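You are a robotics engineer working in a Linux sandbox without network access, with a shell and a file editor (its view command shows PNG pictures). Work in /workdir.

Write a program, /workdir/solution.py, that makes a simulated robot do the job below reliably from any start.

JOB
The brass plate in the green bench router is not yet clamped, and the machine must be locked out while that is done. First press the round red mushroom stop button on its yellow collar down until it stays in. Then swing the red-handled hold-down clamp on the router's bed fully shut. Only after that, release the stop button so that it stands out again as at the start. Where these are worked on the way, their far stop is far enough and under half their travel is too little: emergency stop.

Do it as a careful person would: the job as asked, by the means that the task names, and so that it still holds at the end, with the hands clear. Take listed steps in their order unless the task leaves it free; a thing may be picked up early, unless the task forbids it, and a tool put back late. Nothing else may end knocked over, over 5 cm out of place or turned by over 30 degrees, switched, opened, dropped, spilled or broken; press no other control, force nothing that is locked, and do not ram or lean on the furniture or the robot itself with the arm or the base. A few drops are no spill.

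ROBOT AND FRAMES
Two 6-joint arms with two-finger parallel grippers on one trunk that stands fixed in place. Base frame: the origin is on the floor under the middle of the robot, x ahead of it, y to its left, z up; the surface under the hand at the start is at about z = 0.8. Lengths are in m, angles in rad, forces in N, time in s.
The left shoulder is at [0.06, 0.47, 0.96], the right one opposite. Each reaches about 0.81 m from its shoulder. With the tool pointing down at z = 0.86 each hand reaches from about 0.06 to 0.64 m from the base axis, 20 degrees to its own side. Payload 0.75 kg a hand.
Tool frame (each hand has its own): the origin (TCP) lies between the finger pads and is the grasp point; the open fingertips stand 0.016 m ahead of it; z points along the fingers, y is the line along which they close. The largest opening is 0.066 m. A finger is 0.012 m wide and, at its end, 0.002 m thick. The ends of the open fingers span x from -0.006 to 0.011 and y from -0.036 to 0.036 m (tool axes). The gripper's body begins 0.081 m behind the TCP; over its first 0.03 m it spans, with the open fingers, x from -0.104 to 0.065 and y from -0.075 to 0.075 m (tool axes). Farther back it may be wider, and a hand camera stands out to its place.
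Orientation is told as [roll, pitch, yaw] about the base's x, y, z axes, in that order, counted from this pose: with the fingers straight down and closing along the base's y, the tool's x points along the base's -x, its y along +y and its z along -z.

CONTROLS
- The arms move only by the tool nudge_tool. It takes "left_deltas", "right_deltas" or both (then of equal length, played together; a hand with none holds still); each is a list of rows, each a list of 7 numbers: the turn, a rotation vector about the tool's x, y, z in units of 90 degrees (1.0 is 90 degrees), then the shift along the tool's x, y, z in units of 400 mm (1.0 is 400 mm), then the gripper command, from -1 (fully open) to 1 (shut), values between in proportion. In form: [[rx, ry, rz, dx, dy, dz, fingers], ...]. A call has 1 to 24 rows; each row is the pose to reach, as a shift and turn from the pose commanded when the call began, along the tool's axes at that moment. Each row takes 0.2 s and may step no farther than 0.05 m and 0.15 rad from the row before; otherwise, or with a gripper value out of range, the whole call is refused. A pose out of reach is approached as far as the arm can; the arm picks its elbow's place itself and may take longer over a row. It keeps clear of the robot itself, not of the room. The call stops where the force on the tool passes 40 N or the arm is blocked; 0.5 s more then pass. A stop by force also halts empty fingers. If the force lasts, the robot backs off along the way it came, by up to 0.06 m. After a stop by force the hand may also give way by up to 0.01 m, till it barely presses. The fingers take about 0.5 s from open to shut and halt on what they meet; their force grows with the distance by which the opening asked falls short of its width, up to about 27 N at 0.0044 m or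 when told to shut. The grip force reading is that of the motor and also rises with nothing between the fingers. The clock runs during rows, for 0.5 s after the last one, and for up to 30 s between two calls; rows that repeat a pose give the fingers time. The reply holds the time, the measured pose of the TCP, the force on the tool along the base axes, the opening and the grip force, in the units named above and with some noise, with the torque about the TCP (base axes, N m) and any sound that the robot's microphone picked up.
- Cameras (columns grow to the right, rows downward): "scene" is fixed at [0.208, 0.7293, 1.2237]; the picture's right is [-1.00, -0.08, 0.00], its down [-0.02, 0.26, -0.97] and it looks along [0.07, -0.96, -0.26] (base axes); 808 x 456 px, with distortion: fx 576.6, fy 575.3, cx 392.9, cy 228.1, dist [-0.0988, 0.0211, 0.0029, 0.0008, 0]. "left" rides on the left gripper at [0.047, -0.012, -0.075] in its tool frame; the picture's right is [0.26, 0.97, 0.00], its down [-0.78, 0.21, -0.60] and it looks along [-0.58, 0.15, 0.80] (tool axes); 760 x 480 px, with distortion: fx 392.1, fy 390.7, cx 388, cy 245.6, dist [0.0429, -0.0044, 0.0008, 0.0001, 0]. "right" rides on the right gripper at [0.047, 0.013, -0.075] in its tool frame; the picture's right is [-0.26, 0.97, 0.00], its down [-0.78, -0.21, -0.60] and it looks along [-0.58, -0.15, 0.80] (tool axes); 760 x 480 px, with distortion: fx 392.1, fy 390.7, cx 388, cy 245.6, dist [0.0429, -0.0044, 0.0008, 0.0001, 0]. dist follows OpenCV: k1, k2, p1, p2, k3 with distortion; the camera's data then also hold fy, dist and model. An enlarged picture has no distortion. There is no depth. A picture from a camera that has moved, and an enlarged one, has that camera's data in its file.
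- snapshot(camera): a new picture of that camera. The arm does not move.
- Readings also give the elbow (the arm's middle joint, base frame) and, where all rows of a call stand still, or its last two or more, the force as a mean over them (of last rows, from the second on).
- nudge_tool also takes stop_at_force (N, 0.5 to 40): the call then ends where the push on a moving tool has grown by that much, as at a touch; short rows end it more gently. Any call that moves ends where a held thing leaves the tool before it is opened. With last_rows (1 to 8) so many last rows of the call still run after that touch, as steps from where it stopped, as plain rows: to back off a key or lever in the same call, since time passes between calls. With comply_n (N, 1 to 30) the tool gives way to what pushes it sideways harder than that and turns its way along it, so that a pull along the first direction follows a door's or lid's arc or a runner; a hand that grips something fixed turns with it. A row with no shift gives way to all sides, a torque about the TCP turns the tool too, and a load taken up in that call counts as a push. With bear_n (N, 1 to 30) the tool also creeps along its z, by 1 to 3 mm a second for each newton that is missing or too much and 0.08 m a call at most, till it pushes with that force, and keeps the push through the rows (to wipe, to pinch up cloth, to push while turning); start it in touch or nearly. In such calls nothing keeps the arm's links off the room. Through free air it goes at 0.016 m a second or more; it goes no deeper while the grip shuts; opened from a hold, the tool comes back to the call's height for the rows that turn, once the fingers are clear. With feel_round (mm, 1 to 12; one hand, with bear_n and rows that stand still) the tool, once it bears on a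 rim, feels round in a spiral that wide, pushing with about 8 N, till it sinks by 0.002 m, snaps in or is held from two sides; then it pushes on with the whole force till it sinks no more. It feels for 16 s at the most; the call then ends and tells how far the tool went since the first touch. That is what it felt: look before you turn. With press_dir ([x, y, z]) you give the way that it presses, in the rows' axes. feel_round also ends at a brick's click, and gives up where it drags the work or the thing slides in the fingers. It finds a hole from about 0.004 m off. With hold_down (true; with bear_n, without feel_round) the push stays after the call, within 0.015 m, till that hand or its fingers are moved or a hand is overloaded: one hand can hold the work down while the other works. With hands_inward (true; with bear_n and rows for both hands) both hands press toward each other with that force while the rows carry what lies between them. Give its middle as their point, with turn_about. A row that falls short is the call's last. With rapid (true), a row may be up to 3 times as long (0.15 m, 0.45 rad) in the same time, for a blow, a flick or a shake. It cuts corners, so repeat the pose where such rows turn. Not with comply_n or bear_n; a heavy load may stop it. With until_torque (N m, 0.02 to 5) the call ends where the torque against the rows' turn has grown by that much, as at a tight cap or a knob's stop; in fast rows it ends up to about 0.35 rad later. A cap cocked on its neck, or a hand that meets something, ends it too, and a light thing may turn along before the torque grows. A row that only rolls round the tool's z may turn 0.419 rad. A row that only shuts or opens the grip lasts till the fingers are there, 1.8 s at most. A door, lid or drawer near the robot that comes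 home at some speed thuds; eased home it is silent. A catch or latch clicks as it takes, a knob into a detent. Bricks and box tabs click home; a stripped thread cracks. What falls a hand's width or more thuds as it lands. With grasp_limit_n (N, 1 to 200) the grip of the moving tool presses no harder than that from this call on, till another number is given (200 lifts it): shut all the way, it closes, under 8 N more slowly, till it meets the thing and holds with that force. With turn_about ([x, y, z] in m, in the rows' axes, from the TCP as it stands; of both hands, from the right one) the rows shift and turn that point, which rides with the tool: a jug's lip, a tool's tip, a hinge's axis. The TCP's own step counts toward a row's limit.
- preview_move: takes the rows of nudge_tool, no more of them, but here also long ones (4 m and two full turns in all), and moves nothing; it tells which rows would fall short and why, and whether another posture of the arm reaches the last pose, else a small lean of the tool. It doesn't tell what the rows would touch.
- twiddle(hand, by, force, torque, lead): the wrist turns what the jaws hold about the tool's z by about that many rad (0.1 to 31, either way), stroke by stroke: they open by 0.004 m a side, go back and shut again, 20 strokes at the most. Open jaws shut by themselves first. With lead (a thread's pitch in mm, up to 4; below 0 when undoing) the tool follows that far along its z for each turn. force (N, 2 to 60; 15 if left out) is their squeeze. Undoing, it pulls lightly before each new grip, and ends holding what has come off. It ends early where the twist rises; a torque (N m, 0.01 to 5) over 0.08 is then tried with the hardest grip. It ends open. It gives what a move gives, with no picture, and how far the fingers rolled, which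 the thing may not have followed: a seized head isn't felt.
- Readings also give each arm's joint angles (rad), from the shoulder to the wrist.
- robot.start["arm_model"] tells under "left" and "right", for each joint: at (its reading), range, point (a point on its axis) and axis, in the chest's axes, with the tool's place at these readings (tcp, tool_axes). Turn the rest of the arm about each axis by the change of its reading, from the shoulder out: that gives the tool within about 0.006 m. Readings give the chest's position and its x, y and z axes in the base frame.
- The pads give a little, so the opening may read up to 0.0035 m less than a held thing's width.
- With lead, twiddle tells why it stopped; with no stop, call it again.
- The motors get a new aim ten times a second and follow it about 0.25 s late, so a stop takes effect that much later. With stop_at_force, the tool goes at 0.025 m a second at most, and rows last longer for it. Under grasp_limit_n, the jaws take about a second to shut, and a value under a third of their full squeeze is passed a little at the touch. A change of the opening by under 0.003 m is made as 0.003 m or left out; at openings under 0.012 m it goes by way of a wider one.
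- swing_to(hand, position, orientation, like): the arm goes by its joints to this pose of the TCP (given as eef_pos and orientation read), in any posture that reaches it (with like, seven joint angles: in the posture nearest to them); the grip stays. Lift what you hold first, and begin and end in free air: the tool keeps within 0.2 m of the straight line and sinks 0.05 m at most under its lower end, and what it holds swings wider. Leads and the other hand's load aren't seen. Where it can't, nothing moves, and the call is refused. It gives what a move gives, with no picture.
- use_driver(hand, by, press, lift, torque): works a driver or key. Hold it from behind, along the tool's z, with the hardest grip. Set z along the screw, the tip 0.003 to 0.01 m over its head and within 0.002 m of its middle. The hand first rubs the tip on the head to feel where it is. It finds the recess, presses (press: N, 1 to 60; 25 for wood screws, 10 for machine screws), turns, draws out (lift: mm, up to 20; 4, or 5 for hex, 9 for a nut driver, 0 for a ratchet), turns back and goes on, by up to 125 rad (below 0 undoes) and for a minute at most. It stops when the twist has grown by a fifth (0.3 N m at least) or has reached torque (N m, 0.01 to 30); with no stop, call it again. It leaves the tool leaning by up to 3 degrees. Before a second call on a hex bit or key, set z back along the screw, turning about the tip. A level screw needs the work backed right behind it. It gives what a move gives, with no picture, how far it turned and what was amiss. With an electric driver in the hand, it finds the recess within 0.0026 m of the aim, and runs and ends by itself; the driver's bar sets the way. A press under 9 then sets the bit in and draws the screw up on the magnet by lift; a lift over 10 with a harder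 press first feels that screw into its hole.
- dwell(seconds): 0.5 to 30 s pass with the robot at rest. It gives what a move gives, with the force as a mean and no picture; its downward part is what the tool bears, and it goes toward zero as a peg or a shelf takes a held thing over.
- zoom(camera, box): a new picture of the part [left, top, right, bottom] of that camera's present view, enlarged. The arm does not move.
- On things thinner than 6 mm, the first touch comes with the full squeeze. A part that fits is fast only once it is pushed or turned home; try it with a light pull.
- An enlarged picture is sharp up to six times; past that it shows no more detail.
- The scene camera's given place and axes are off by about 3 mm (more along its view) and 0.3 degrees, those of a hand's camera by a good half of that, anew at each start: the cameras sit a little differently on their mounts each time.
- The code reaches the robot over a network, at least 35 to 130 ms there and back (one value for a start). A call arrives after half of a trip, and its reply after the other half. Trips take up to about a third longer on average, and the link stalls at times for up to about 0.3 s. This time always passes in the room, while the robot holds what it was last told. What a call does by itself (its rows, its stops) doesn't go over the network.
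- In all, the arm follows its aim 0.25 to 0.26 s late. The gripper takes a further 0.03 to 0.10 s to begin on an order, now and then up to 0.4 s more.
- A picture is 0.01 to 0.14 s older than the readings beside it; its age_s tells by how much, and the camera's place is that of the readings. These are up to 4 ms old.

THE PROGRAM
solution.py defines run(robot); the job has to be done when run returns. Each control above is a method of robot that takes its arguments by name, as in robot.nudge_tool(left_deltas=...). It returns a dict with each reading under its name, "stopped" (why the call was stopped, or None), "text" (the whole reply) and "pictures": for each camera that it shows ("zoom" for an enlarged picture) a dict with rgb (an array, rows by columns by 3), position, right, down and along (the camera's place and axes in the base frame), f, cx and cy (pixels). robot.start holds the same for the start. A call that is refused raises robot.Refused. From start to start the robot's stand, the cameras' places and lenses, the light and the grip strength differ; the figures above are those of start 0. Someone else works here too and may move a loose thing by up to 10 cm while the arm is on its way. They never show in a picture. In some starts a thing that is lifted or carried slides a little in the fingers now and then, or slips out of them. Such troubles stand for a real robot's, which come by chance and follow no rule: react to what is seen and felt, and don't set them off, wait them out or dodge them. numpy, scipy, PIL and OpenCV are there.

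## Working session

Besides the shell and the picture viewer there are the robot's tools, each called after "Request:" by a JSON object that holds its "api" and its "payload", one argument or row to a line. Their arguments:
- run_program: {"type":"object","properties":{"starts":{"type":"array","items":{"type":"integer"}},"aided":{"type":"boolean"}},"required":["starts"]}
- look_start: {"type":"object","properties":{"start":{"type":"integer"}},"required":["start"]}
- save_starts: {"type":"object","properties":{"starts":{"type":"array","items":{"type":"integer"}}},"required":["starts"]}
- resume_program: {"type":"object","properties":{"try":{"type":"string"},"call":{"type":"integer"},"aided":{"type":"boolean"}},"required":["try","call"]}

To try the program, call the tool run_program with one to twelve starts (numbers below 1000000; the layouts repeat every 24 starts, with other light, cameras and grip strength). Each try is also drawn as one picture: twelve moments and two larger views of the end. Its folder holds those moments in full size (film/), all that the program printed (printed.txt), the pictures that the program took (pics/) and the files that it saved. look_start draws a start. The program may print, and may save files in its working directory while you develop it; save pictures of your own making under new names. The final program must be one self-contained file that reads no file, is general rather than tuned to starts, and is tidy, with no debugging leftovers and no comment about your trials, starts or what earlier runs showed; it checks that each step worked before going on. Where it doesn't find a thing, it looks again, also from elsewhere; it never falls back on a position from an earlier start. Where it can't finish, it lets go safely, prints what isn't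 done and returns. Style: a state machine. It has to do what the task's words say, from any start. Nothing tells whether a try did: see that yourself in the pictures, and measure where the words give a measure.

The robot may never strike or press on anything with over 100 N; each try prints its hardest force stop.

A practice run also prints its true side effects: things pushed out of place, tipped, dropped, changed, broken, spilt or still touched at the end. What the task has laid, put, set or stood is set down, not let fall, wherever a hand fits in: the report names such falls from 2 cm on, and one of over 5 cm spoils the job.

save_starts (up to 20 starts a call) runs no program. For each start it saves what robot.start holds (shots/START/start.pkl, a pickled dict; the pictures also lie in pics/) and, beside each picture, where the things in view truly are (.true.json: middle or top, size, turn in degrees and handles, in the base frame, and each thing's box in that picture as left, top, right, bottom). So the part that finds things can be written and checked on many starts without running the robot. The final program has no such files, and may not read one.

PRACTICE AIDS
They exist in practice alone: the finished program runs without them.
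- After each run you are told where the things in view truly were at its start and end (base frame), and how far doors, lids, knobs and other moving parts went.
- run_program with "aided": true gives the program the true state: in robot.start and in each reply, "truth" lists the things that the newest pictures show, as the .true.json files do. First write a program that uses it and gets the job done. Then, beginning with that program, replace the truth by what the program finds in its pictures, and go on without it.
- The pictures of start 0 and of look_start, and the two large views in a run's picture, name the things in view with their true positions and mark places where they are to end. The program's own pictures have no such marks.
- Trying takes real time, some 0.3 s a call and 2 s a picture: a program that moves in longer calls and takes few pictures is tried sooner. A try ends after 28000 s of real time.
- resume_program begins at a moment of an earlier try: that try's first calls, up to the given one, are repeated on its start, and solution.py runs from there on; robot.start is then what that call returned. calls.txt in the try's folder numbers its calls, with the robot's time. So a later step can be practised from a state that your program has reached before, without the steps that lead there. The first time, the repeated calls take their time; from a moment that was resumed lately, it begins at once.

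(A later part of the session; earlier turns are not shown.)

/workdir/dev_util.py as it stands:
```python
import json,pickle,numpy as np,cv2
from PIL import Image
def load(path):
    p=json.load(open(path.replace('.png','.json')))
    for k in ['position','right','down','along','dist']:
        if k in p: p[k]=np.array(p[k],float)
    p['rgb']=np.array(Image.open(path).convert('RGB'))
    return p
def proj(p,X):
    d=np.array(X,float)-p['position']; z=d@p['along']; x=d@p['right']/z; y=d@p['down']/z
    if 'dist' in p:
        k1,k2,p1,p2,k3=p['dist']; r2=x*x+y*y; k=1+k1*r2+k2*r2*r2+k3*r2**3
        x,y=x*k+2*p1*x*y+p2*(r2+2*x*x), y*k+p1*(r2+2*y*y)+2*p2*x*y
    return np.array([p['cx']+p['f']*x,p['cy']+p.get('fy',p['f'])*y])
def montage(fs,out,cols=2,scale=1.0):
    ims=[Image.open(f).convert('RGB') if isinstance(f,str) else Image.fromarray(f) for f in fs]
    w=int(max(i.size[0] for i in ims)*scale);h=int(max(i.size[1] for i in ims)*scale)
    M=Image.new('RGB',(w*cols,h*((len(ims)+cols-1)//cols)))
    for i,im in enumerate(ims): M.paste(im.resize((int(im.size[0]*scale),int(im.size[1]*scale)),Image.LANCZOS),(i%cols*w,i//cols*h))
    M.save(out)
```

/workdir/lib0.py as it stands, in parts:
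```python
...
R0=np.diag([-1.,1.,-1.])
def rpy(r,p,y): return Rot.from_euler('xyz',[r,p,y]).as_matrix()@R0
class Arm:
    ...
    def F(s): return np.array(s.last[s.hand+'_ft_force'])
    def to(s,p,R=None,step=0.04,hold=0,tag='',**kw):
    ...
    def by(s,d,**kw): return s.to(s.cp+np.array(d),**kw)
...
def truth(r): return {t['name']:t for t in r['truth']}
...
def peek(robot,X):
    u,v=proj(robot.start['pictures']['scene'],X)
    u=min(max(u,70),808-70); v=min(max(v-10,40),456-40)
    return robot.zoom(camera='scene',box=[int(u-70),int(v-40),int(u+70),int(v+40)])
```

Request:
{"api": "run_program", "payload": {
  "starts": [4],
  "aided": true
}}

```text
start 4: the program ran to its end; ended at 29 s after 38 calls; force stops 0; side effects: none; picture: runs/005_start4/film.png
truly, at the start (base frame, m): emergency stop middle [0.289, -0.221, 0.873], slid to 0.0 (shut 0.0, open 0.006); router hold-down middle [0.42, 0.042, 0.9], turned to 63.0 degrees (shut 0.0, open 63.0); router motor lead middle [0.502, -0.199, 1.079]; router head middle [0.491, -0.16, 1.005], slid to 0.0 (shut 0.0, open 0.038); router head handwheel middle [0.528, -0.16, 1.086], turned to 0.0 degrees (shut 0.0, open 360.0); router chuck middle [0.48, -0.16, 0.949], turned to 0.0 degrees (shut 0.0, open 360.0); router power switch middle [0.279, 0.1, 0.86], turned to -0.0 degrees (shut 0.0, open 24.0); router collet nut middle [0.48, -0.16, 0.932], turned 90.0 degrees; router carriage middle [0.546, -0.16, 1.013], slid to 0.11 (shut -0.12, open 0.12); router engraving point middle [0.48, -0.16, 0.919], turned 90.0 degrees; hold-down pad middle [0.42, -0.008, 0.903], slid to -0.0 (shut 0.0, open 0.002); router start key middle [0.265, -0.196, 0.857], slid to -0.0 (shut 0.0, open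 0.002); hold-down link middle [0.42, 0.021, 0.888], turned to -99.8 degrees (shut 0.0, open -100.0); router carriage handwheel middle [0.555, -0.154, 1.0], turned to 9900.0 degrees (shut 0.0, open 360.0); hold-down arm middle [0.42, 0.0, 0.887], turned to 80.3 degrees (shut 0.0, open 81.0); router spindle key middle [0.265, -0.166, 0.857], slid to -0.0 (shut 0.0, open 0.002)
truly, at the end (base frame, m): emergency stop middle [0.289, -0.221, 0.873], slid to 0.0 (shut 0.0, open 0.006); router hold-down middle [0.42, 0.033, 0.899], turned to 43.0 degrees (shut 0.0, open 63.0); hold-down link middle [0.42, 0.014, 0.887], turned to -65.9 degrees (shut 0.0, open -100.0); router start key middle [0.265, -0.196, 0.857], slid to -0.0 (shut 0.0, open 0.002); hold-down arm middle [0.42, -0.008, 0.882], turned to 37.0 degrees (shut 0.0, open 81.0); hold-down pad middle [0.42, -0.025, 0.888], slid to -0.0 (shut 0.0, open 0.002); router spindle key middle [0.265, -0.166, 0.857], slid to -0.0 (shut 0.0, open 0.002); router probe key middle [0.265, -0.136, 0.857], slid to -0.0 (shut 0.0, open 0.002); brass blank middle [0.42, -0.05, 0.866], turned -90.0 degrees; router bed middle [0.42, -0.049, 0.853], slid to 0.06 (shut -0.06, open 0.06); router home key middle [0.265, -0.106, 0.857], slid to -0.0 (shut 0.0, open 0.002); router bed handwheel middle [0.389, -0.05, 0.832], turned to 5400.0 degrees (shut 0.0, open 360.0); chip brush middle [0.328, -0.305, 0.808], turned 0.0 degrees; router power switch middle [0.279, 0.1, 0.86], turned to -0.0 degrees (shut 0.0, open 24.0); router collet nut middle [0.48, -0.16, 0.932], turned 90.0 degrees; router engraving point middle [0.48, -0.16, 0.919], turned 90.0 degrees
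truly, parts that move: emergency stop slides from 0 (shut) to 6 (open) mm: 0 at the start, 0 to 6 on the way, 0 at the end; router hold-down turns from 0 (shut) to 63 (open) degrees: 63 at the start, 43 to 63 on the way, 43 at the end; router head slides from 0 (shut) to 38 (open) mm: 0 at the start, 0 to 0 on the way, 0 at the end; router head handwheel turns from 0 (shut) to 360 (open) degrees: 0 at the start, 0 to 0 on the way, 0 at the end; router chuck turns from 0 (shut) to 360 (open) degrees: 0 at the start, 0 to 0 on the way, 0 at the end; router power switch turns from 0 (shut) to 24 (open) degrees: -0 at the start, -0 to -0 on the way, -0 at the end; router carriage slides from -120 (shut) to 120 (open) mm: 110 at the start, 110 to 110 on the way, 110 at the end; hold-down pad slides from 0 (shut) to 2 (open) mm: -0 at the start, -0 to -0 on the way, -0 at the end
.007, 0.0, -0.002] F=[-18.8, 20.9, -5.0] w=0.0 g=25.4  [0.006, 63.0, -0.0]
push   t=13.8 p=[0.4211 0.0564 0.9139] lag=[-1.1 -0.4 -1.9] o=[-0.007, 0.0, -0.002] F=[-19.8, 22.5, -5.3] w=0.0 g=25.8  [0.006, 63.0, -0.0]
push   t=14.5 p=[0.4211 0.0532 0.9139] lag=[-1.1 -1.2 -1.9] o=[-0.007, 0.0, -0.002] F=[-19.8, 23.4, -3.8] w=0.0 g=25.6  [0.006, 63.0, -0.0]
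push   t=15.3 p=[0.4212 0.0491 0.9145] lag=[-1.2 -1.1 -2.5] o=[-0.007, 0.0, 0.0] F=[-20.7, 25.0, -4.3] w=0.0 g=26.1  [0.006, 56.2, -0.0]
push   t=16.0 p=[0.4212 0.0452 0.9148] lag=[-1.2 -1.2 -2.8] o=[-0.007, 0.0, -0.002] F=[-19.1, 24.5, -4.1] w=0.0 g=26.0  [0.006, 48.6, -0.0]
push   t=16.8 p=[0.4212 0.0419 0.9149] lag=[-1.2 -1.9 -2.9] o=[-0.007, 0.0, 0.0] F=[-20.4, 26.1, -4.1] w=0.0 g=25.8  [0.006, 43.2, -0.0]
up     t=17.8 p=[0.4188 0.0501 0.9598] lag=[ 1.2 -0.1 12.2] o=[0.012, 0.017, -0.002] F=[-10.3, 10.9, -7.9] w=0.0 g=25.4  [0.006, 43.0, -0.0]
around t=19.3 p=[ 0.2878 -0.2212  0.8845] lag=[ 1.2  0.2 -5.5] o=[-0.002, 0.003, 0.004] F=[0.6, 1.5, 7.1] w=0.0497 g=0.1  [0.006, 43.0, -0.0]
grip   t=20.9 p=[ 0.2883 -0.2271  0.8829] lag=[ 0.7  6.1 -3.9] o=[-0.019, 0.007, 0.002] F=[1.2, -4.9, 14.0] w=0.0265 g=33.4  [0.006, 43.0, -0.0]
pull   t=21.7 p=[ 0.2883 -0.2271  0.8829] lag=[ 0.7  6.1 -0.9] o=[-0.019, 0.007, 0.002] F=[-0.9, -4.0, 6.2] w=0.0265 g=32.7  [0.006, 43.0, -0.0]
pull   t=22.4 p=[ 0.2882 -0.2271  0.8829] lag=[0.8 6.1 2.1] o=[-0.019, 0.007, 0.002] F=[-2.1, -6.4, -2.2] w=0.0265 g=33.4  [0.006, 43.0, -0.0]
pull   t=23.2 p=[ 0.288  -0.2271  0.8831] lag=[1.  6.1 4.9] o=[-0.021, 0.009, 0.002] F=[-2.8, -6.6, -9.2] w=0.0265 g=33.0  [0.0058, 43.0, -0.0]
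pull   t=23.9 p=[ 0.2881 -0.2268  0.8851] lag=[0.9 5.8 5.9] o=[-0.025, 0.012, 0.001] F=[-1.6, -8.0, -9.0] w=0.0265 g=33.3  [0.0039, 43.0, -0.0]
pull   t=24.7 p=[ 0.2879 -0.227   0.8862] lag=[1.1 6.  7.8] o=[-0.028, 0.014, 0.002] F=[2.9, -3.5, -9.4] w=0.0265 g=33.5  [0.0027, 43.0, -0.0]
pull   t=25.4 p=[ 0.2879 -0.2269  0.8891] lag=[1.1 5.9 7.9] o=[-0.028, 0.016, 0.002] F=[-1.9, -5.7, -15.5] w=0.0265 g=32.6 ['heard: click'] [-0.0, 43.0, -0.0]
pull   t=26.2 p=[ 0.2877 -0.227   0.8892] lag=[ 1.3  6.  10.8] o=[-0.028, 0.018, 0.002] F=[-2.6, -5.6, -27.9] w=0.0265 g=32.7  [-0.0, 43.0, -0.0]
open   t=28.2 p=[ 0.2877 -0.2269  0.889 ] lag=[ 1.3  5.9 11. ] o=[-0.026, 0.019, 0.002] F=[3.4, 3.3, 1.3] w=0.0494 g=0.0  [0.0, 43.0, -0.0]
up     t=29.1 p=[ 0.2861 -0.2244  0.9505] lag=[2.9 3.4 9.5] o=[-0.026, 0.024, 0.002] F=[1.4, -0.6, -8.0] w=0.0494 g=0.0  [0.0, 43.0, -0.0]
```

```bash
cd /workdir; cut -c1-250 runs/005_start4/printed.txt | head -12; ls runs/005_start4/pics/*.png; python3 -c "
from dev_util import *
import glob
fs=sorted(glob.glob('runs/005_start4/pics/*.png'))[3:]
montage([f for f in fs if 'zoom' in f],'/tmp/a.png',3,0.66)
montage([f for f in fs if 'zoom' not in f],'/tmp/b.png',3,0.7)
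"
```

```text
above  t=2.0 p=[ 0.2904 -0.2196  0.9416] lag=[-1.4 -1.4 -6.6] o=[0.007, -0.01, -0.002] F=[2.1, 1.0, 6.8] w=0.0659 g=0.0  [0.0, 63.0, -0.0]
near   t=3.4 p=[ 0.2909 -0.2192  0.912 ] lag=[-1.9 -1.8 -7. ] o=[0.005, -0.009, -0.003] F=[0.3, 1.8, 6.3] w=0.0 g=25.7  [0.0, 63.0, None]
press  t=5.7 p=[ 0.2911 -0.2192  0.8888] lag=[0. 0. 0.] o=[0.01, -0.014, -0.003] F=[-0.5, -1.7, -2.1] w=0.0 g=25.7 ['heard: click', "stopped in row 7 (right hand): the force on the tool changed by as much as was asked; the commanded pose now lies on 
up     t=6.6 p=[ 0.2855 -0.2249  0.9146] lag=[ 3.5  3.9 10.4] o=[-0.027, 0.019, 0.005] F=[0.3, 1.0, -8.8] w=0.0 g=26.3  [0.006, 63.0, None]
up     t=8.6 p=[ 0.2858 -0.2258  0.9157] lag=[3.2 4.8 9.3] o=[-0.03, 0.019, 0.007] F=[-2.4, -1.4, 0.2] w=0.0497 g=0.1  [0.006, 63.0, None]
above  t=10.6 p=[0.4176 0.0633 0.9662] lag=[ 2.4  0.7 -2.2] o=[0.001, 0.004, -0.002] F=[-19.4, 22.3, -6.4] w=0.0659 g=0.1  [0.006, 63.0, None]
side   t=12.2 p=[0.4203 0.0605 0.9186] lag=[-0.3  3.5 -6.6] o=[-0.014, -0.005, -0.002] F=[3.2, -6.3, 6.1] w=0.0 g=25.5  [0.006, 63.0, -0.0]
push   t=13.0 p=[0.4207 0.0603 0.9141] lag=[-0.7 -0.3 -2.1] o=[-0.007, 0.0, -0.002] F=[-18.8, 20.9, -5.0] w=0.0 g=25.4  [0.006, 63.0, -0.0]
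push   t=13.8 p=[0.4211 0.0564 0.9139] lag=[-1.1 -0.4 -1.9] o=[-0.007, 0.0, -0.002] F=[-19.8, 22.5, -5.3] w=0.0 g=25.8  [0.006, 63.0, -0.0]
push   t=14.5 p=[0.4211 0.0532 0.9139] lag=[-1.1 -1.2 -1.9] o=[-0.007, 0.0, -0.002] F=[-19.8, 23.4, -3.8] w=0.0 g=25.6  [0.006, 63.0, -0.0]
push   t=15.3 p=[0.4212 0.0491 0.9145] lag=[-1.2 -1.1 -2.5] o=[-0.007, 0.0, 0.0] F=[-20.7, 25.0, -4.3] w=0.0 g=26.1  [0.006, 56.2, -0.0]
push   t=16.0 p=[0.4212 0.0452 0.9148] lag=[-1.2 -1.2 -2.8] o=[-0.007, 0.0, -0.002] F=[-19.1, 24.5, -4.1] w=0.0 g=26.0  [0.006, 48.6, -0.0]
runs/005_start4/pics/000_left.png
runs/005_start4/pics/000_right.png
runs/005_start4/pics/000_scene.png
runs/005_start4/pics/002_right.png
runs/005_start4/pics/004_right.png
runs/005_start4/pics/007_zoom.png
runs/005_start4/pics/010_right.png
runs/005_start4/pics/012_left.png
runs/005_start4/pics/015_left.png
runs/005_start4/pics/016_zoom.png
runs/005_start4/pics/023_zoom.png
runs/005_start4/pics/024_left.png
runs/005_start4/pics/027_left.png
runs/005_start4/pics/028_zoom.png
runs/005_start4/pics/030_right.png
runs/005_start4/pics/032_zoom.png
```

View /tmp/a.png

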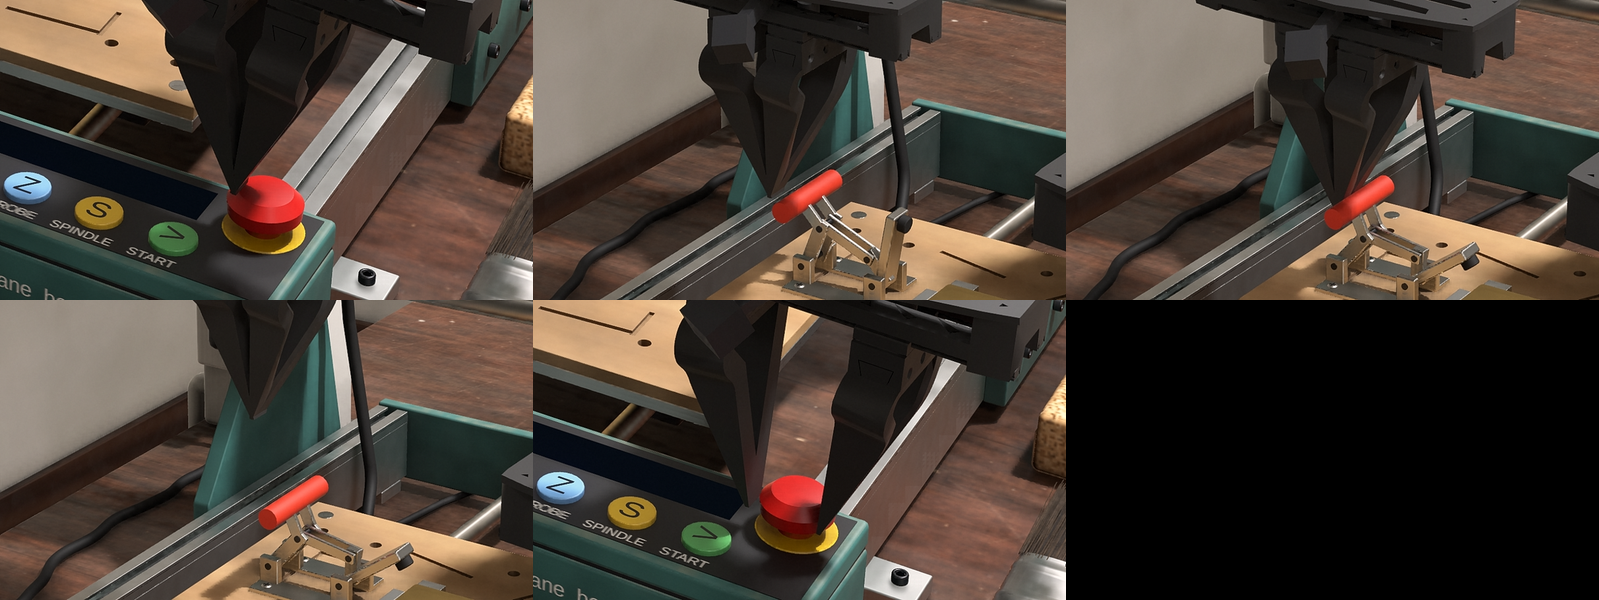

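View /tmp/b.png

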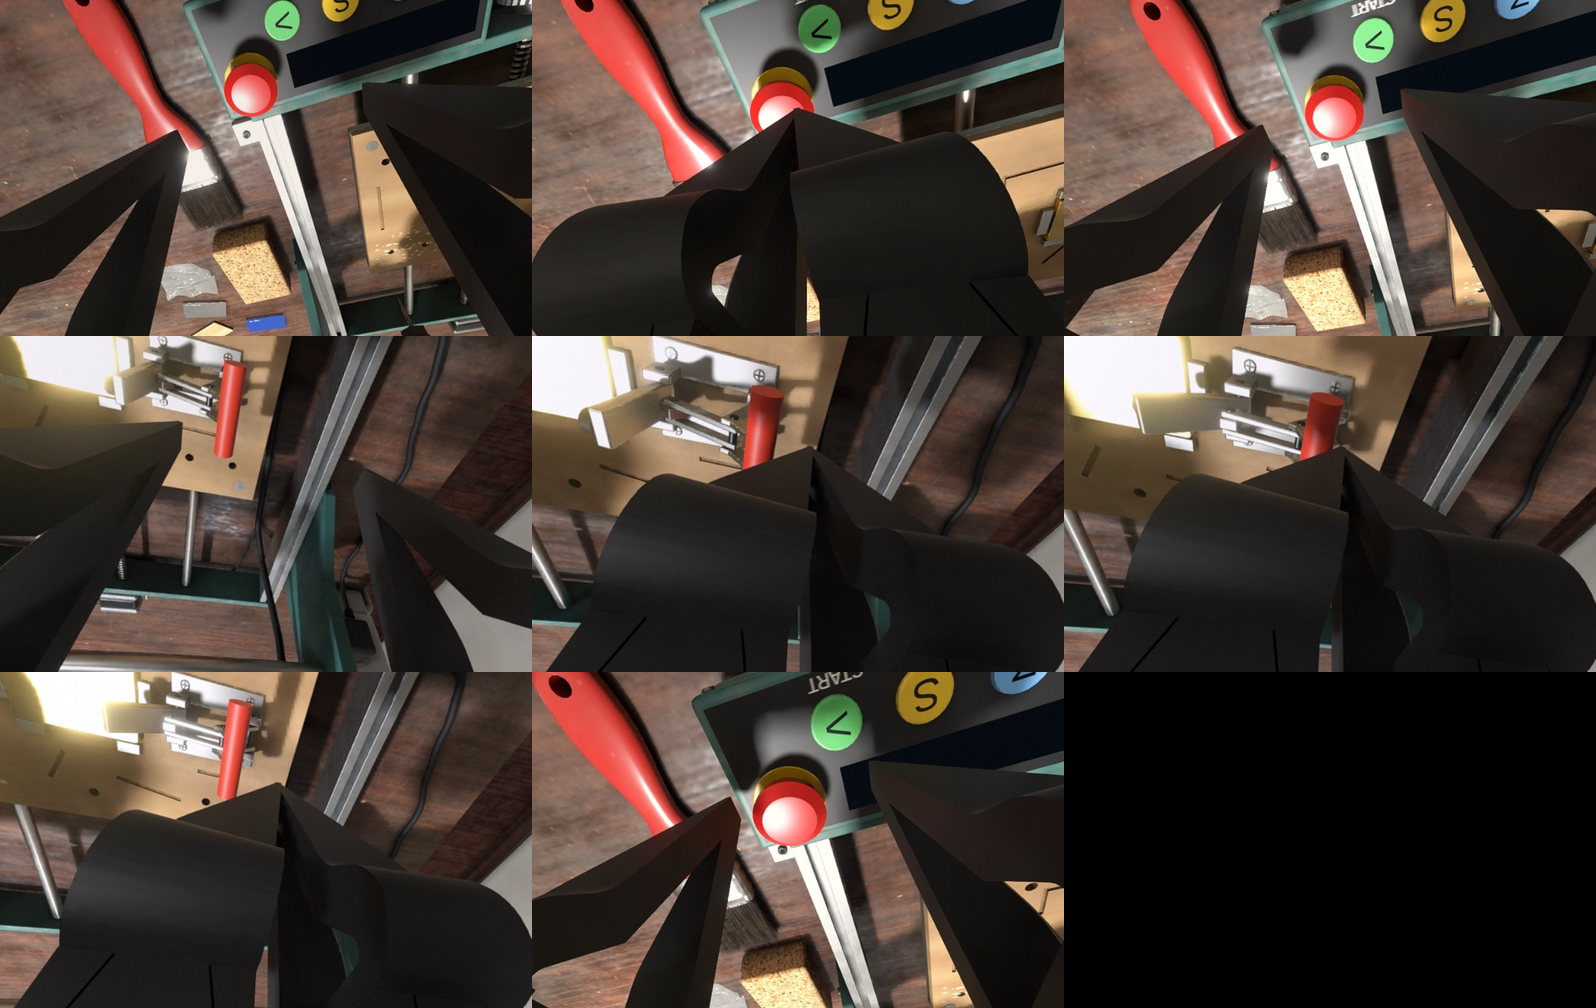

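```bash
cd /workdir; cat > exp.py <<'EOF'
def run(robot):
    T=truth(robot.start); H=np.array(T['router hold-down']['handles'][0]); Pv=np.array(T['router hold-down']['pivot'])
    b=Arm(robot,'left')
    b.grip=1
    b.to(H+[0,0.02,0.06],R0,tag='above',hold=2)
    b.to(H+[0,0.02,0.004],R0,tag='side',hold=3)
    for k in range(16):
        y=0.012-0.003*k
        z=np.sqrt(max(0.030**2-(y-0.008)**2,0.015**2))-0.03
        b.to(H+[0,y,0.006+z],tag='push')
        if k in (7,10,13,15): peek(robot,H)
        if b.last['stopped']: break
    robot.snapshot(camera='left')
    b.by([0,0.01,0.06],tag='up')
    b.grip=-1
    b.by([0,0,0],tag='open',hold=3)
    robot.snapshot(camera='left');peek(robot,H)
EOF
cat lib0.py exp.py > solution.py
```

```text
(no output)
```

Request:
{"api": "run_program", "payload": {
  "starts": [4],
  "aided": true
}}

```text
start 4: the program ran to its end; ended at 16 s after 21 calls; force stops 1, the hardest at 40 N; side effects: none; picture: runs/006_start4/film.png
truly, at the start (base frame, m): emergency stop middle [0.289, -0.221, 0.873], slid to 0.0 (shut 0.0, open 0.006); router hold-down middle [0.42, 0.042, 0.9], turned to 63.0 degrees (shut 0.0, open 63.0); router motor lead middle [0.502, -0.199, 1.079]; router head middle [0.491, -0.16, 1.005], slid to 0.0 (shut 0.0, open 0.038); router head handwheel middle [0.528, -0.16, 1.086], turned to 0.0 degrees (shut 0.0, open 360.0); router chuck middle [0.48, -0.16, 0.949], turned to 0.0 degrees (shut 0.0, open 360.0); router power switch middle [0.279, 0.1, 0.86], turned to -0.0 degrees (shut 0.0, open 24.0); router collet nut middle [0.48, -0.16, 0.932], turned 90.0 degrees; router carriage middle [0.546, -0.16, 1.013], slid to 0.11 (shut -0.12, open 0.12); router engraving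 point middle [0.48, -0.16, 0.919], turned 90.0 degrees; hold-down pad middle [0.42, -0.008, 0.903], slid to -0.0 (shut 0.0, open 0.002); router start key middle [0.265, -0.196, 0.857], slid to -0.0 (shut 0.0, open 0.002); hold-down link middle [0.42, 0.021, 0.888], turned to -99.8 degrees (shut 0.0, open -100.0); router carriage handwheel middle [0.555, -0.154, 1.0], turned to 9900.0 degrees (shut 0.0, open 360.0); hold-down arm middle [0.42, 0.0, 0.887], turned to 80.3 degrees (shut 0.0, open 81.0); router spindle key middle [0.265, -0.166, 0.857], slid to -0.0 (shut 0.0, open 0.002)
truly, at the end (base frame, m): emergency stop middle [0.289, -0.221, 0.873], slid to 0.0 (shut 0.0, open 0.006); router hold-down middle [0.42, 0.021, 0.892], turned to 12.4 degrees (shut 0.0, open 63.0); hold-down link middle [0.42, 0.008, 0.882], turned to -21.2 degrees (shut 0.0, open -100.0); hold-down arm middle [0.42, -0.011, 0.875], turned to 2.0 degrees (shut 0.0, open 81.0); hold-down pad middle [0.42, -0.028, 0.87], slid to 0.0 (shut 0.0, open 0.002); brass blank middle [0.42, -0.05, 0.866], turned -90.0 degrees; router bed middle [0.42, -0.049, 0.853], slid to 0.06 (shut -0.06, open 0.06); router bed handwheel middle [0.389, -0.05, 0.832], turned to 5400.0 degrees (shut 0.0, open 360.0); router motor lead middle [0.502, -0.199, 1.079]; router power switch middle [0.279, 0.1, 0.86], turned to -0.0 degrees (shut 0.0, open 24.0); router head middle [0.491, -0.16, 1.005], slid to 0.0 (shut 0.0, open 0.038); router chuck middle [0.48, -0.16, 0.949], turned to 0.0 degrees (shut 0.0, open 360.0); router collet nut middle [0.48, -0.16, 0.932], turned 90.0 degrees; router engraving point middle [0.48, -0.16, 0.919], turned 90.0 degrees; router head handwheel middle [0.528, -0.16, 1.086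], turned to 0.0 degrees (shut 0.0, open 360.0); bench router cord middle [0.483, 0.2, 0.81]
truly, parts that move: emergency stop slides from 0 (shut) to 6 (open) mm: 0 at the start, 0 to 0 on the way, 0 at the end; router hold-down turns from 0 (shut) to 63 (open) degrees: 63 at the start, 10.9 to 63 on the way, 12.4 at the end; router head slides from 0 (shut) to 38 (open) mm: 0 at the start, 0 to 0 on the way, 0 at the end; router head handwheel turns from 0 (shut) to 360 (open) degrees: 0 at the start, 0 to 0 on the way, 0 at the end; router chuck turns from 0 (shut) to 360 (open) degrees: 0 at the start, 0 to 0 on the way, 0 at the end; router power switch turns from 0 (shut) to 24 (open) degrees: -0 at the start, -0 to -0 on the way, -0 at the end; router carriage slides from -120 (shut) to 120 (open) mm: 110 at the start, 110 to 110 on the way, 110 at the end; hold-down pad slides from 0 (shut) to 2 (open) mm: -0 at the start, -0 to 0.2 on the way, 0 at the end
above  t=2.0 p=[0.4176 0.0669 0.9669] lag=[ 2.4 -2.9 -2.9] o=[0.004, 0.005, 0.004] F=[-20.5, 21.0, -6.4] w=0.0 g=26.0  [0.0, 63.0, -0.0]
side   t=3.5 p=[0.421  0.0632 0.9163] lag=[-1.   0.8 -8.3] o=[-0.01, -0.007, 0.002] F=[3.4, -5.0, 6.8] w=0.0 g=25.7  [0.0, 63.0, -0.0]
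push   t=4.3 p=[0.4205 0.0588 0.9125] lag=[-0.5 -2.8 -2.8] o=[-0.003, 0.0, 0.002] F=[-18.6, 22.1, -5.8] w=0.0 g=26.2  [0.0, 63.0, -0.0]
push   t=5.0 p=[0.4206 0.0557 0.9126] lag=[-0.6 -2.7 -2.6] o=[-0.003, 0.0, 0.002] F=[-19.3, 22.6, -4.2] w=0.0 g=25.5  [0.0, 63.0, -0.0]
push   t=5.8 p=[0.4207 0.0532 0.913 ] lag=[-0.7 -3.2 -3.1] o=[-0.002, 0.0, 0.003] F=[-20.2, 25.2, -3.3] w=0.0 g=25.8  [0.0, 62.6, -0.0]
push   t=6.5 p=[0.4206 0.0487 0.9141] lag=[-0.6 -1.7 -4.5] o=[-0.003, -0.002, 0.002] F=[-21.1, 24.9, -2.5] w=0.0 g=25.5  [0.0, 54.8, -0.0]
push   t=7.3 p=[0.4206 0.0452 0.9145] lag=[-0.6 -1.2 -5.6] o=[-0.005, -0.002, 0.002] F=[-21.1, 24.4, -3.3] w=0.0 g=26.1  [0.0, 48.2, -0.0]
push   t=8.0 p=[0.4209 0.0417 0.9133] lag=[-0.9 -0.7 -5.4] o=[-0.005, -0.002, 0.003] F=[-19.6, 25.7, -4.3] w=0.0 g=25.3  [0.0, 41.3, -0.0]
push   t=8.8 p=[0.4209 0.0395 0.9094] lag=[-0.9 -1.5 -2.9] o=[-0.003, 0.0, 0.003] F=[-20.2, 25.8, -5.0] w=0.0 g=25.5  [0.0, 33.8, -0.0]
push   t=9.5 p=[0.4207 0.0358 0.9084] lag=[-0.7 -0.8 -3.7] o=[-0.005, -0.002, 0.002] F=[-20.9, 25.4, -3.0] w=0.0 g=25.5  [0.0, 27.0, -0.0]
push   t=10.3 p=[0.421  0.0333 0.9054] lag=[-1.  -1.3 -3. ] o=[-0.003, 0.0, 0.003] F=[-20.8, 26.9, -4.4] w=0.0 g=25.6  [0.0, 20.1, -0.0]
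push   t=11.1 p=[0.4215 0.0305 0.9023] lag=[-1.5 -1.5 -3. ] o=[-0.003, 0.0, 0.002] F=[-21.6, 27.6, -4.5] w=0.0 g=25.6  [0.0, 12.7, -0.0]
push   t=11.8 p=[0.4217 0.0298 0.9019] lag=[-1.7 -3.8 -6.9] o=[-0.002, 0.0, 0.003] F=[-23.0, 30.4, -0.4] w=0.0 g=25.5  [0.0, 11.3, 0.0002]
push   t=12.9 p=[0.423  0.0312 0.9006] lag=[0. 0. 0.] o=[0.007, 0.007, 0.003] F=[18.4, -20.8, 9.9] w=0.0 g=0.1 ['stopped in row 1 (left hand): the force on the tool passed its limit at 40 N (the readings are from after the stop); the commanded pose is now the measured one'] [0.0, 11.0, 0.0002]
up     t=13.9 p=[0.4198 0.0398 0.9452] lag=[ 3.2  1.4 15.4] o=[0.021, 0.021, 0.002] F=[-4.6, 4.1, -7.4] w=0.0 g=0.0  [0.0, 12.4, 0.0]
open   t=15.6 p=[0.4199 0.04   0.9493] lag=[ 3.1  1.2 11.3] o=[0.018, 0.019, 0.002] F=[3.9, -4.2, -2.9] w=0.0659 g=0.0  [0.0, 12.4, 0.0]
```

```bash
cd /workdir; cat > exp.py <<'EOF'
def run(robot):
    T=truth(robot.start); H=np.array(T['router hold-down']['handles'][0]); Pv=np.array(T['router hold-down']['pivot'])
    b=Arm(robot,'left')
    b.grip=0.5
    R=rpy(0,0,np.pi/2)
    b.to(H+[0,0.0,0.10],R0,tag='above',hold=2)
    b.to(H+[0,0.0,0.10],R,tag='above',hold=2)
    robot.snapshot(camera='left');robot.snapshot(camera='scene')
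    b.to(H+[0,-0.002,0.03],R,tag='side',hold=3)
    peek(robot,H);robot.snapshot(camera='left')
    for k in range(16):
        b.by([0,-0.0007 if k>2 else 0,-0.003],tag='push')
        if k in (7,): peek(robot,H)
        if b.last['stopped'] or b.F[2]>30: break
    peek(robot,H)
    robot.snapshot(camera='left')
    b.by([0,0.0,0.08],tag='up')
    b.grip=-1
    b.to(b.cp,R0,tag='open',hold=3)
    robot.snapshot(camera='left');peek(robot,H)
EOF
cat lib0.py exp.py > solution.py
```

```text
(no output)
```

Request:
{"api": "resume_program", "payload": {
  "try": "006_start4",
  "call": 20,
  "aided": true
}}

```text
start 4: the program crashed; ended at 22 s after 5 calls; force stops 1, the hardest at 40 N; side effects: router clamp is still touched; picture: runs/007_start4/film.png
truly, at the start (base frame, m): emergency stop middle [0.289, -0.221, 0.873], slid to 0.0 (shut 0.0, open 0.006); router hold-down middle [0.42, 0.042, 0.9], turned to 63.0 degrees (shut 0.0, open 63.0); router motor lead middle [0.502, -0.199, 1.079]; router head middle [0.491, -0.16, 1.005], slid to 0.0 (shut 0.0, open 0.038); router head handwheel middle [0.528, -0.16, 1.086], turned to 0.0 degrees (shut 0.0, open 360.0); router chuck middle [0.48, -0.16, 0.949], turned to 0.0 degrees (shut 0.0, open 360.0); router power switch middle [0.279, 0.1, 0.86], turned to -0.0 degrees (shut 0.0, open 24.0); router collet nut middle [0.48, -0.16, 0.932], turned 90.0 degrees; router carriage middle [0.546, -0.16, 1.013], slid to 0.11 (shut -0.12, open 0.12); router engraving point middle [0.48, -0.16, 0.919], turned 90.0 degrees; hold-down pad middle [0.42, -0.008, 0.903], slid to -0.0 (shut 0.0, open 0.002); router start key middle [0.265, -0.196, 0.857], slid to -0.0 (shut 0.0, open 0.002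); hold-down link middle [0.42, 0.021, 0.888], turned to -99.8 degrees (shut 0.0, open -100.0); router carriage handwheel middle [0.555, -0.154, 1.0], turned to 9900.0 degrees (shut 0.0, open 360.0); hold-down arm middle [0.42, 0.0, 0.887], turned to 80.3 degrees (shut 0.0, open 81.0); router spindle key middle [0.265, -0.166, 0.857], slid to -0.0 (shut 0.0, open 0.002)
truly, at the end (base frame, m): emergency stop middle [0.289, -0.221, 0.873], slid to 0.0 (shut 0.0, open 0.006); router hold-down middle [0.42, 0.021, 0.892], turned to 10.6 degrees (shut 0.0, open 63.0); hold-down link middle [0.42, 0.008, 0.881], turned to -18.3 degrees (shut 0.0, open -100.0); hold-down arm middle [0.42, -0.011, 0.874], turned to 1.0 degrees (shut 0.0, open 81.0); hold-down pad middle [0.42, -0.028, 0.87], slid to 0.0003 (shut 0.0, open 0.002); brass blank middle [0.42, -0.05, 0.866], turned -90.0 degrees; router bed middle [0.42, -0.049, 0.853], slid to 0.06 (shut -0.06, open 0.06); router bed handwheel middle [0.389, -0.05, 0.832], turned to 5400.0 degrees (shut 0.0, open 360.0); router power switch middle [0.279, 0.1, 0.86], turned to -0.0 degrees (shut 0.0, open 24.0); router motor lead middle [0.502, -0.199, 1.079]; router engraving point middle [0.48, -0.16, 0.919], turned 90.0 degrees; router collet nut middle [0.48, -0.16, 0.932], turned 90.0 degrees; router chuck middle [0.48, -0.16, 0.949], turned to 0.0 degrees (shut 0.0, open 360.0); router head middle [0.491, -0.16, 1.005], slid to 0.0 (shut 0.0, open 0.038); bench router cord middle [0.483, 0.2, 0.81]; router head handwheel middle [0.528, -0.16, 1.086], turned to 0.0 degrees (shut 0.0, open 360.0)
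truly, parts that move: emergency stop slides from 0 (shut) to 6 (open) mm: 0 at the start, 0 to 0 on the way, 0 at the end; router hold-down turns from 0 (shut) to 63 (open) degrees: 63 at the start, 10.6 to 63 on the way, 10.6 at the end; router head slides from 0 (shut) to 38 (open) mm: 0 at the start, 0 to 0 on the way, 0 at the end; router head handwheel turns from 0 (shut) to 360 (open) degrees: 0 at the start, 0 to 0 on the way, 0 at the end; router chuck turns from 0 (shut) to 360 (open) degrees: 0 at the start, 0 to 0 on the way, 0 at the end; router power switch turns from 0 (shut) to 24 (open) degrees: -0 at the start, -0 to -0 on the way, -0 at the end; router carriage slides from -120 (shut) to 120 (open) mm: 110 at the start, 110 to 110 on the way, 110 at the end; hold-down pad slides from 0 (shut) to 2 (open) mm: -0 at the start, -0 to 0.3 on the way, 0.3 at the end
above  t=16.4 p=[0.4215 0.0358 0.9818] lag=[ -1.5 -16.8  14.2] o=[-0.01, -0.005, 0.002] F=[-13.2, 16.0, -4.1] w=0.0162 g=0.1  [0.0, 12.4, 0.0]
above  t=20.2 p=[0.4207 0.0341 0.9642] lag=[ -0.7 -15.1  31.8] o=[0.01, -0.012, 1.569] F=[-1.4, 1.2, -6.8] w=0.0162 g=0.0  [0.0, 12.4, 0.0]
side   t=21.8 p=[0.4229 0.0305 0.9173] lag=[ -2.9 -13.5   8.7] o=[-0.017, 0.023, 1.569] F=[17.3, -21.3, 14.4] w=0.0165 g=0.8  [0.0, 10.6, 0.0003]
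Traceback (most recent call last):
  File "solution.py", line 50, in run
    peek(robot,H);robot.snapshot(camera='left')
    ~~~~^^^^^^^^^
  File "solution.py", line 38, in peek
    u,v=proj(robot.start['pictures']['scene'],X)
             ~~~~~~~~~~~~~~~~~~~~~~~^^^^^^^^^
KeyError: 'scene'
```

```bash
cd /workdir; cat > exp.py <<'EOF'
def frame(z,yhint):
    z=np.array(z,float);z/=np.linalg.norm(z);y=np.array(yhint,float);y-=z*(y@z);y/=np.linalg.norm(y)
    return np.column_stack([np.cross(y,z),y,z])
def run(robot):
    T=truth(robot.start); H=np.array(T['router hold-down']['handles'][0]); Pv=np.array(T['router hold-down']['pivot'])
    b=Arm(robot,'left')
    b.grip=0.5
    t=np.radians(40)
    R=frame([0.15,-np.sin(t),-np.cos(t)],[1,0,0]); z=R[:,2]
    print(R)
    b.to(H+[-0.06,0.03,0.14],R,tag='above',hold=2)
    robot.snapshot(camera='left');robot.snapshot(camera='scene')
    b.to(H-z*0.06,R,tag='side',hold=3)
    robot.snapshot(camera='left');robot.snapshot(camera='scene')
    b.to(H-z*0.03,R,tag='side',hold=3)
    peek(robot,H);robot.snapshot(camera='left')
    for k in range(20):
        a=np.radians(7.6+5-5*k)
        c=Pv+0.0303*np.array([0,np.sin(a),np.cos(a)])
        if k>13: c=b.cp+z*(0.0215+0.003)
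        b.to(c-z*0.0215,R,tag='push')
        if k in (3,8): peek(robot,H)
        if b.last['stopped'] or b.F@z<-32: break
    peek(robot,H)
    robot.snapshot(camera='left');robot.snapshot(camera='scene')
    b.by(-z*0.06,tag='up')
    b.grip=-1
    b.to(b.cp,tag='open',hold=3)
    robot.snapshot(camera='left');peek(robot,H)
EOF
cat lib0.py exp.py > solution.py
```

```text
(no output)
```

Request:
{"api": "run_program", "payload": {
  "starts": [4],
  "aided": true
}}

```text
start 4: the program ran to its end; ended at 23 s after 35 calls; force stops 1, the hardest at 40 N; side effects: none; picture: runs/008_start4/film.png
truly, at the start (base frame, m): emergency stop middle [0.289, -0.221, 0.873], slid to 0.0 (shut 0.0, open 0.006); router hold-down middle [0.42, 0.042, 0.9], turned to 63.0 degrees (shut 0.0, open 63.0); router motor lead middle [0.502, -0.199, 1.079]; router head middle [0.491, -0.16, 1.005], slid to 0.0 (shut 0.0, open 0.038); router head handwheel middle [0.528, -0.16, 1.086], turned to 0.0 degrees (shut 0.0, open 360.0); router chuck middle [0.48, -0.16, 0.949], turned to 0.0 degrees (shut 0.0, open 360.0); router power switch middle [0.279, 0.1, 0.86], turned to -0.0 degrees (shut 0.0, open 24.0); router collet nut middle [0.48, -0.16, 0.932], turned 90.0 degrees; router carriage middle [0.546, -0.16, 1.013], slid to 0.11 (shut -0.12, open 0.12); router engraving point middle [0.48, -0.16, 0.919], turned 90.0 degrees; hold-down pad middle [0.42, -0.008, 0.903], slid to -0.0 (shut 0.0, open 0.002); router start key middle [0.265, -0.196, 0.857], slid to -0.0 (shut 0.0, open 0.002); hold-down link middle [0.42, 0.021, 0.888], turned to -99.8 degrees (shut 0.0, open -100.0); router carriage handwheel middle [0.555, -0.154, 1.0], turned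 to 9900.0 degrees (shut 0.0, open 360.0); hold-down arm middle [0.42, 0.0, 0.887], turned to 80.3 degrees (shut 0.0, open 81.0); router spindle key middle [0.265, -0.166, 0.857], slid to -0.0 (shut 0.0, open 0.002)
truly, at the end (base frame, m): emergency stop middle [0.289, -0.221, 0.873], slid to 0.0 (shut 0.0, open 0.006); router hold-down middle [0.42, 0.018, 0.888], turned to -0.0 degrees (shut 0.0, open 63.0); hold-down link middle [0.42, 0.008, 0.879], turned to 0.0 degrees (shut 0.0, open -100.0); hold-down arm middle [0.42, -0.011, 0.874], turned to 0.0 degrees (shut 0.0, open 81.0); hold-down pad middle [0.42, -0.028, 0.87], slid to 0.0007 (shut 0.0, open 0.002); brass blank middle [0.42, -0.05, 0.866], turned -90.0 degrees; router bed middle [0.42, -0.049, 0.853], slid to 0.06 (shut -0.06, open 0.06); router power switch middle [0.279, 0.1, 0.86], turned to -0.0 degrees (shut 0.0, open 24.0); router bed handwheel middle [0.389, -0.05, 0.832], turned to 5399.9 degrees (shut 0.0, open 360.0); router motor lead middle [0.502, -0.199, 1.079]; router head middle [0.491, -0.16, 1.005], slid to 0.0 (shut 0.0, open 0.038); bench router cord middle [0.483, 0.2, 0.81]; router head handwheel middle [0.528, -0.16, 1.086], turned to 0.0 degrees (shut 0.0, open 360.0); router chuck middle [0.48, -0.16, 0.949], turned to 0.0 degrees (shut 0.0, open 360.0); router home key middle [0.265, -0.106, 0.857], slid to -0.0 (shut 0.0, open 0.002); router collet nut middle [0.48, -0.16, 0.932], turned 90.0 degrees
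truly, parts that move: emergency stop slides from 0 (shut) to 6 (open) mm: 0 at the start, 0 to 0 on the way, 0 at the end; router hold-down turns from 0 (shut) to 63 (open) degrees: 63 at the start, -0 to 63 on the way, -0 at the end; router head slides from 0 (shut) to 38 (open) mm: 0 at the start, 0 to 0 on the way, 0 at the end; router head handwheel turns from 0 (shut) to 360 (open) degrees: 0 at the start, 0 to 0 on the way, 0 at the end; router chuck turns from 0 (shut) to 360 (open) degrees: 0 at the start, 0 to 0 on the way, 0 at the end; router power switch turns from 0 (shut) to 24 (open) degrees: -0 at the start, -0 to -0 on the way, -0 at the end; router carriage slides from -120 (shut) to 120 (open) mm: 110 at the start, 110 to 110 on the way, 110 at the end; hold-down pad slides from 0 (shut) to 2 (open) mm: -0 at the start, -0 to 0.7 on the way, 0.7 at the end
 -3.4] o=[0.147, -0.706, -1.567] F=[-14.1, 12.9, 0.8] w=0.017 g=0.1  [0.0, 50.2, -0.0]
push   t=10.0 p=[0.4153 0.055  0.9237] lag=[ 1.5 -2.6 -3.1] o=[0.145, -0.706, -1.566] F=[-13.3, 13.1, 0.6] w=0.017 g=0.0  [0.0, 45.7, -0.0]
push   t=10.8 p=[0.4154 0.0517 0.9234] lag=[ 1.4 -1.9 -3.1] o=[0.145, -0.705, -1.564] F=[-12.0, 13.5, 0.9] w=0.017 g=0.1  [0.0, 40.4, -0.0]
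push   t=11.5 p=[0.4153 0.0495 0.9233] lag=[ 1.5 -2.3 -3.4] o=[0.145, -0.705, -1.565] F=[-12.5, 13.6, 1.6] w=0.017 g=0.2  [0.0, 36.6, -0.0]
push   t=12.3 p=[0.4154 0.0472 0.9226] lag=[ 1.4 -2.6 -3.4] o=[0.143, -0.705, -1.566] F=[-11.6, 12.9, 2.0] w=0.017 g=0.1  [0.0, 31.9, -0.0]
push   t=13.0 p=[0.4154 0.0449 0.9219] lag=[ 1.4 -2.8 -3.6] o=[0.143, -0.705, -1.566] F=[-11.8, 13.0, 1.4] w=0.017 g=0.2  [0.0, 27.9, -0.0]
push   t=13.8 p=[0.4154 0.0425 0.9211] lag=[ 1.4 -2.8 -3.9] o=[0.145, -0.705, -1.568] F=[-12.3, 12.2, 2.1] w=0.017 g=0.0  [0.0, 23.3, -0.0]
push   t=14.6 p=[0.4154 0.0405 0.92  ] lag=[ 1.4 -3.1 -4.1] o=[0.146, -0.706, -1.567] F=[-10.6, 12.3, 2.0] w=0.017 g=0.0  [0.0, 19.2, -0.0]
push   t=15.3 p=[0.4155 0.0382 0.9185] lag=[ 1.3 -2.9 -4.1] o=[0.145, -0.705, -1.565] F=[-12.0, 12.9, 1.8] w=0.017 g=0.1  [0.0, 14.2, -0.0]
push   t=16.1 p=[0.4154 0.037  0.9178] lag=[ 1.4 -3.8 -5.1] o=[0.145, -0.705, -1.565] F=[-11.5, 13.2, 3.3] w=0.017 g=0.8  [0.0, 12.1, 0.0001]
push   t=16.8 p=[0.416  0.0361 0.9176] lag=[ 0.8 -4.7 -6.8] o=[0.147, -0.705, -1.569] F=[-14.4, 18.3, 5.0] w=0.0173 g=1.0  [0.0, 10.8, 0.0002]
push   t=17.6 p=[0.4161 0.0354 0.9171] lag=[ 0.7 -5.7 -8.3] o=[0.148, -0.705, -1.569] F=[-18.5, 22.1, 8.0] w=0.0178 g=2.7  [0.0, 9.3, 0.0005]
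push   t=18.3 p=[0.4161 0.0323 0.9132] lag=[ 1.2 -4.5 -6.7] o=[0.148, -0.703, -1.571] F=[-13.3, 16.8, 5.9] w=0.0173 g=1.7  [0.0, -0.0, 0.0007]
push   t=19.1 p=[0.4166 0.032  0.9131] lag=[ 1.1 -6.2 -8.9] o=[0.15, -0.703, -1.572] F=[-21.7, 27.7, 9.8] w=0.0178 g=3.2  [0.0, -0.0, 0.0007]
push   t=20.1 p=[0.4168 0.0324 0.9133] lag=[0. 0. 0.] o=[0.149, -0.705, -1.578] F=[0.5, 0.9, 3.4] w=0.0175 g=1.6 ['stopped in row 1 (left hand): the force on the tool passed its limit at 40 N (the readings are from after the stop); the commanded pose is now the measured one'] [0.0, -0.0, 0.0007]
up     t=21.2 p=[0.4085 0.0665 0.9496] lag=[-0.6  4.   9.2] o=[0.147, -0.696, -1.571] F=[13.3, -12.2, -2.0] w=0.017 g=0.0  [0.0, -0.0, 0.0007]
open   t=22.9 p=[0.4075 0.068  0.9495] lag=[0.4 2.5 9.3] o=[0.138, -0.693, -1.564] F=[14.4, -12.1, -3.6] w=0.0659 g=0.1  [0.0, -0.0, 0.0007]
```

```bash
cd /workdir; cut -c1-200 runs/008_start4/printed.txt | head -10; python3 -c "
from dev_util import *
import glob
fs=sorted(glob.glob('runs/008_start4/pics/*.png'))[3:]
montage([f for f in fs if 'zoom' in f]+[f for f in fs if 'scene' in f][-1:],'/tmp/a.png',3,0.66)
montage([f for f in fs if 'left' in f],'/tmp/b.png',3,0.6)
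"
```

```text
[[ 0.      0.9889  0.1483]
 [ 0.766   0.0954 -0.6357]
 [-0.6428  0.1136 -0.7576]]
above  t=3.6 p=[0.3591 0.0738 1.0436] lag=[0.9 0.2 0.4] o=[0.143, -0.698, -1.569] F=[6.8, -8.9, 5.1] w=0.017 g=0.1  [0.0, 63.0, -0.0]
side   t=5.4 p=[0.4102 0.0808 0.9564] lag=[ 0.9  1.3 -6.9] o=[0.158, -0.713, -1.581] F=[1.2, -1.5, 6.2] w=0.017 g=0.1  [0.0, 63.0, -0.0]
side   t=6.9 p=[0.4136 0.0665 0.9282] lag=[ 1.9 -3.4 -1.5] o=[0.141, -0.702, -1.564] F=[-12.0, 10.5, 1.5] w=0.017 g=0.1  [0.0, 63.0, -0.0]
push   t=7.7 p=[0.4146 0.063  0.9236] lag=[ 2.2 -2.7 -3.7] o=[0.143, -0.705, -1.565] F=[-12.3, 13.1, 3.8] w=0.017 g=0.3  [0.0, 60.3, -0.0]
push   t=8.5 p=[0.4149 0.0611 0.9233] lag=[ 1.9 -3.4 -3. ] o=[0.145, -0.706, -1.566] F=[-12.3, 13.9, 2.0] w=0.017 g=0.2  [0.0, 56.5, -0.0]
push   t=9.2 p=[0.4152 0.0574 0.924 ] lag=[ 1.6 -2.4 -3.4] o=[0.147, -0.706, -1.567] F=[-14.1, 12.9, 0.8] w=0.017 g=0.1  [0.0, 50.2, -0.0]
push   t=10.0 p=[0.4153 0.055  0.9237] lag=[ 1.5 -2.6 -3.1] o=[0.145, -0.706, -1.566] F=[-13.3, 13.1, 0.6] w=0.017 g=0.0  [0.0, 45.7, -0.0]
```

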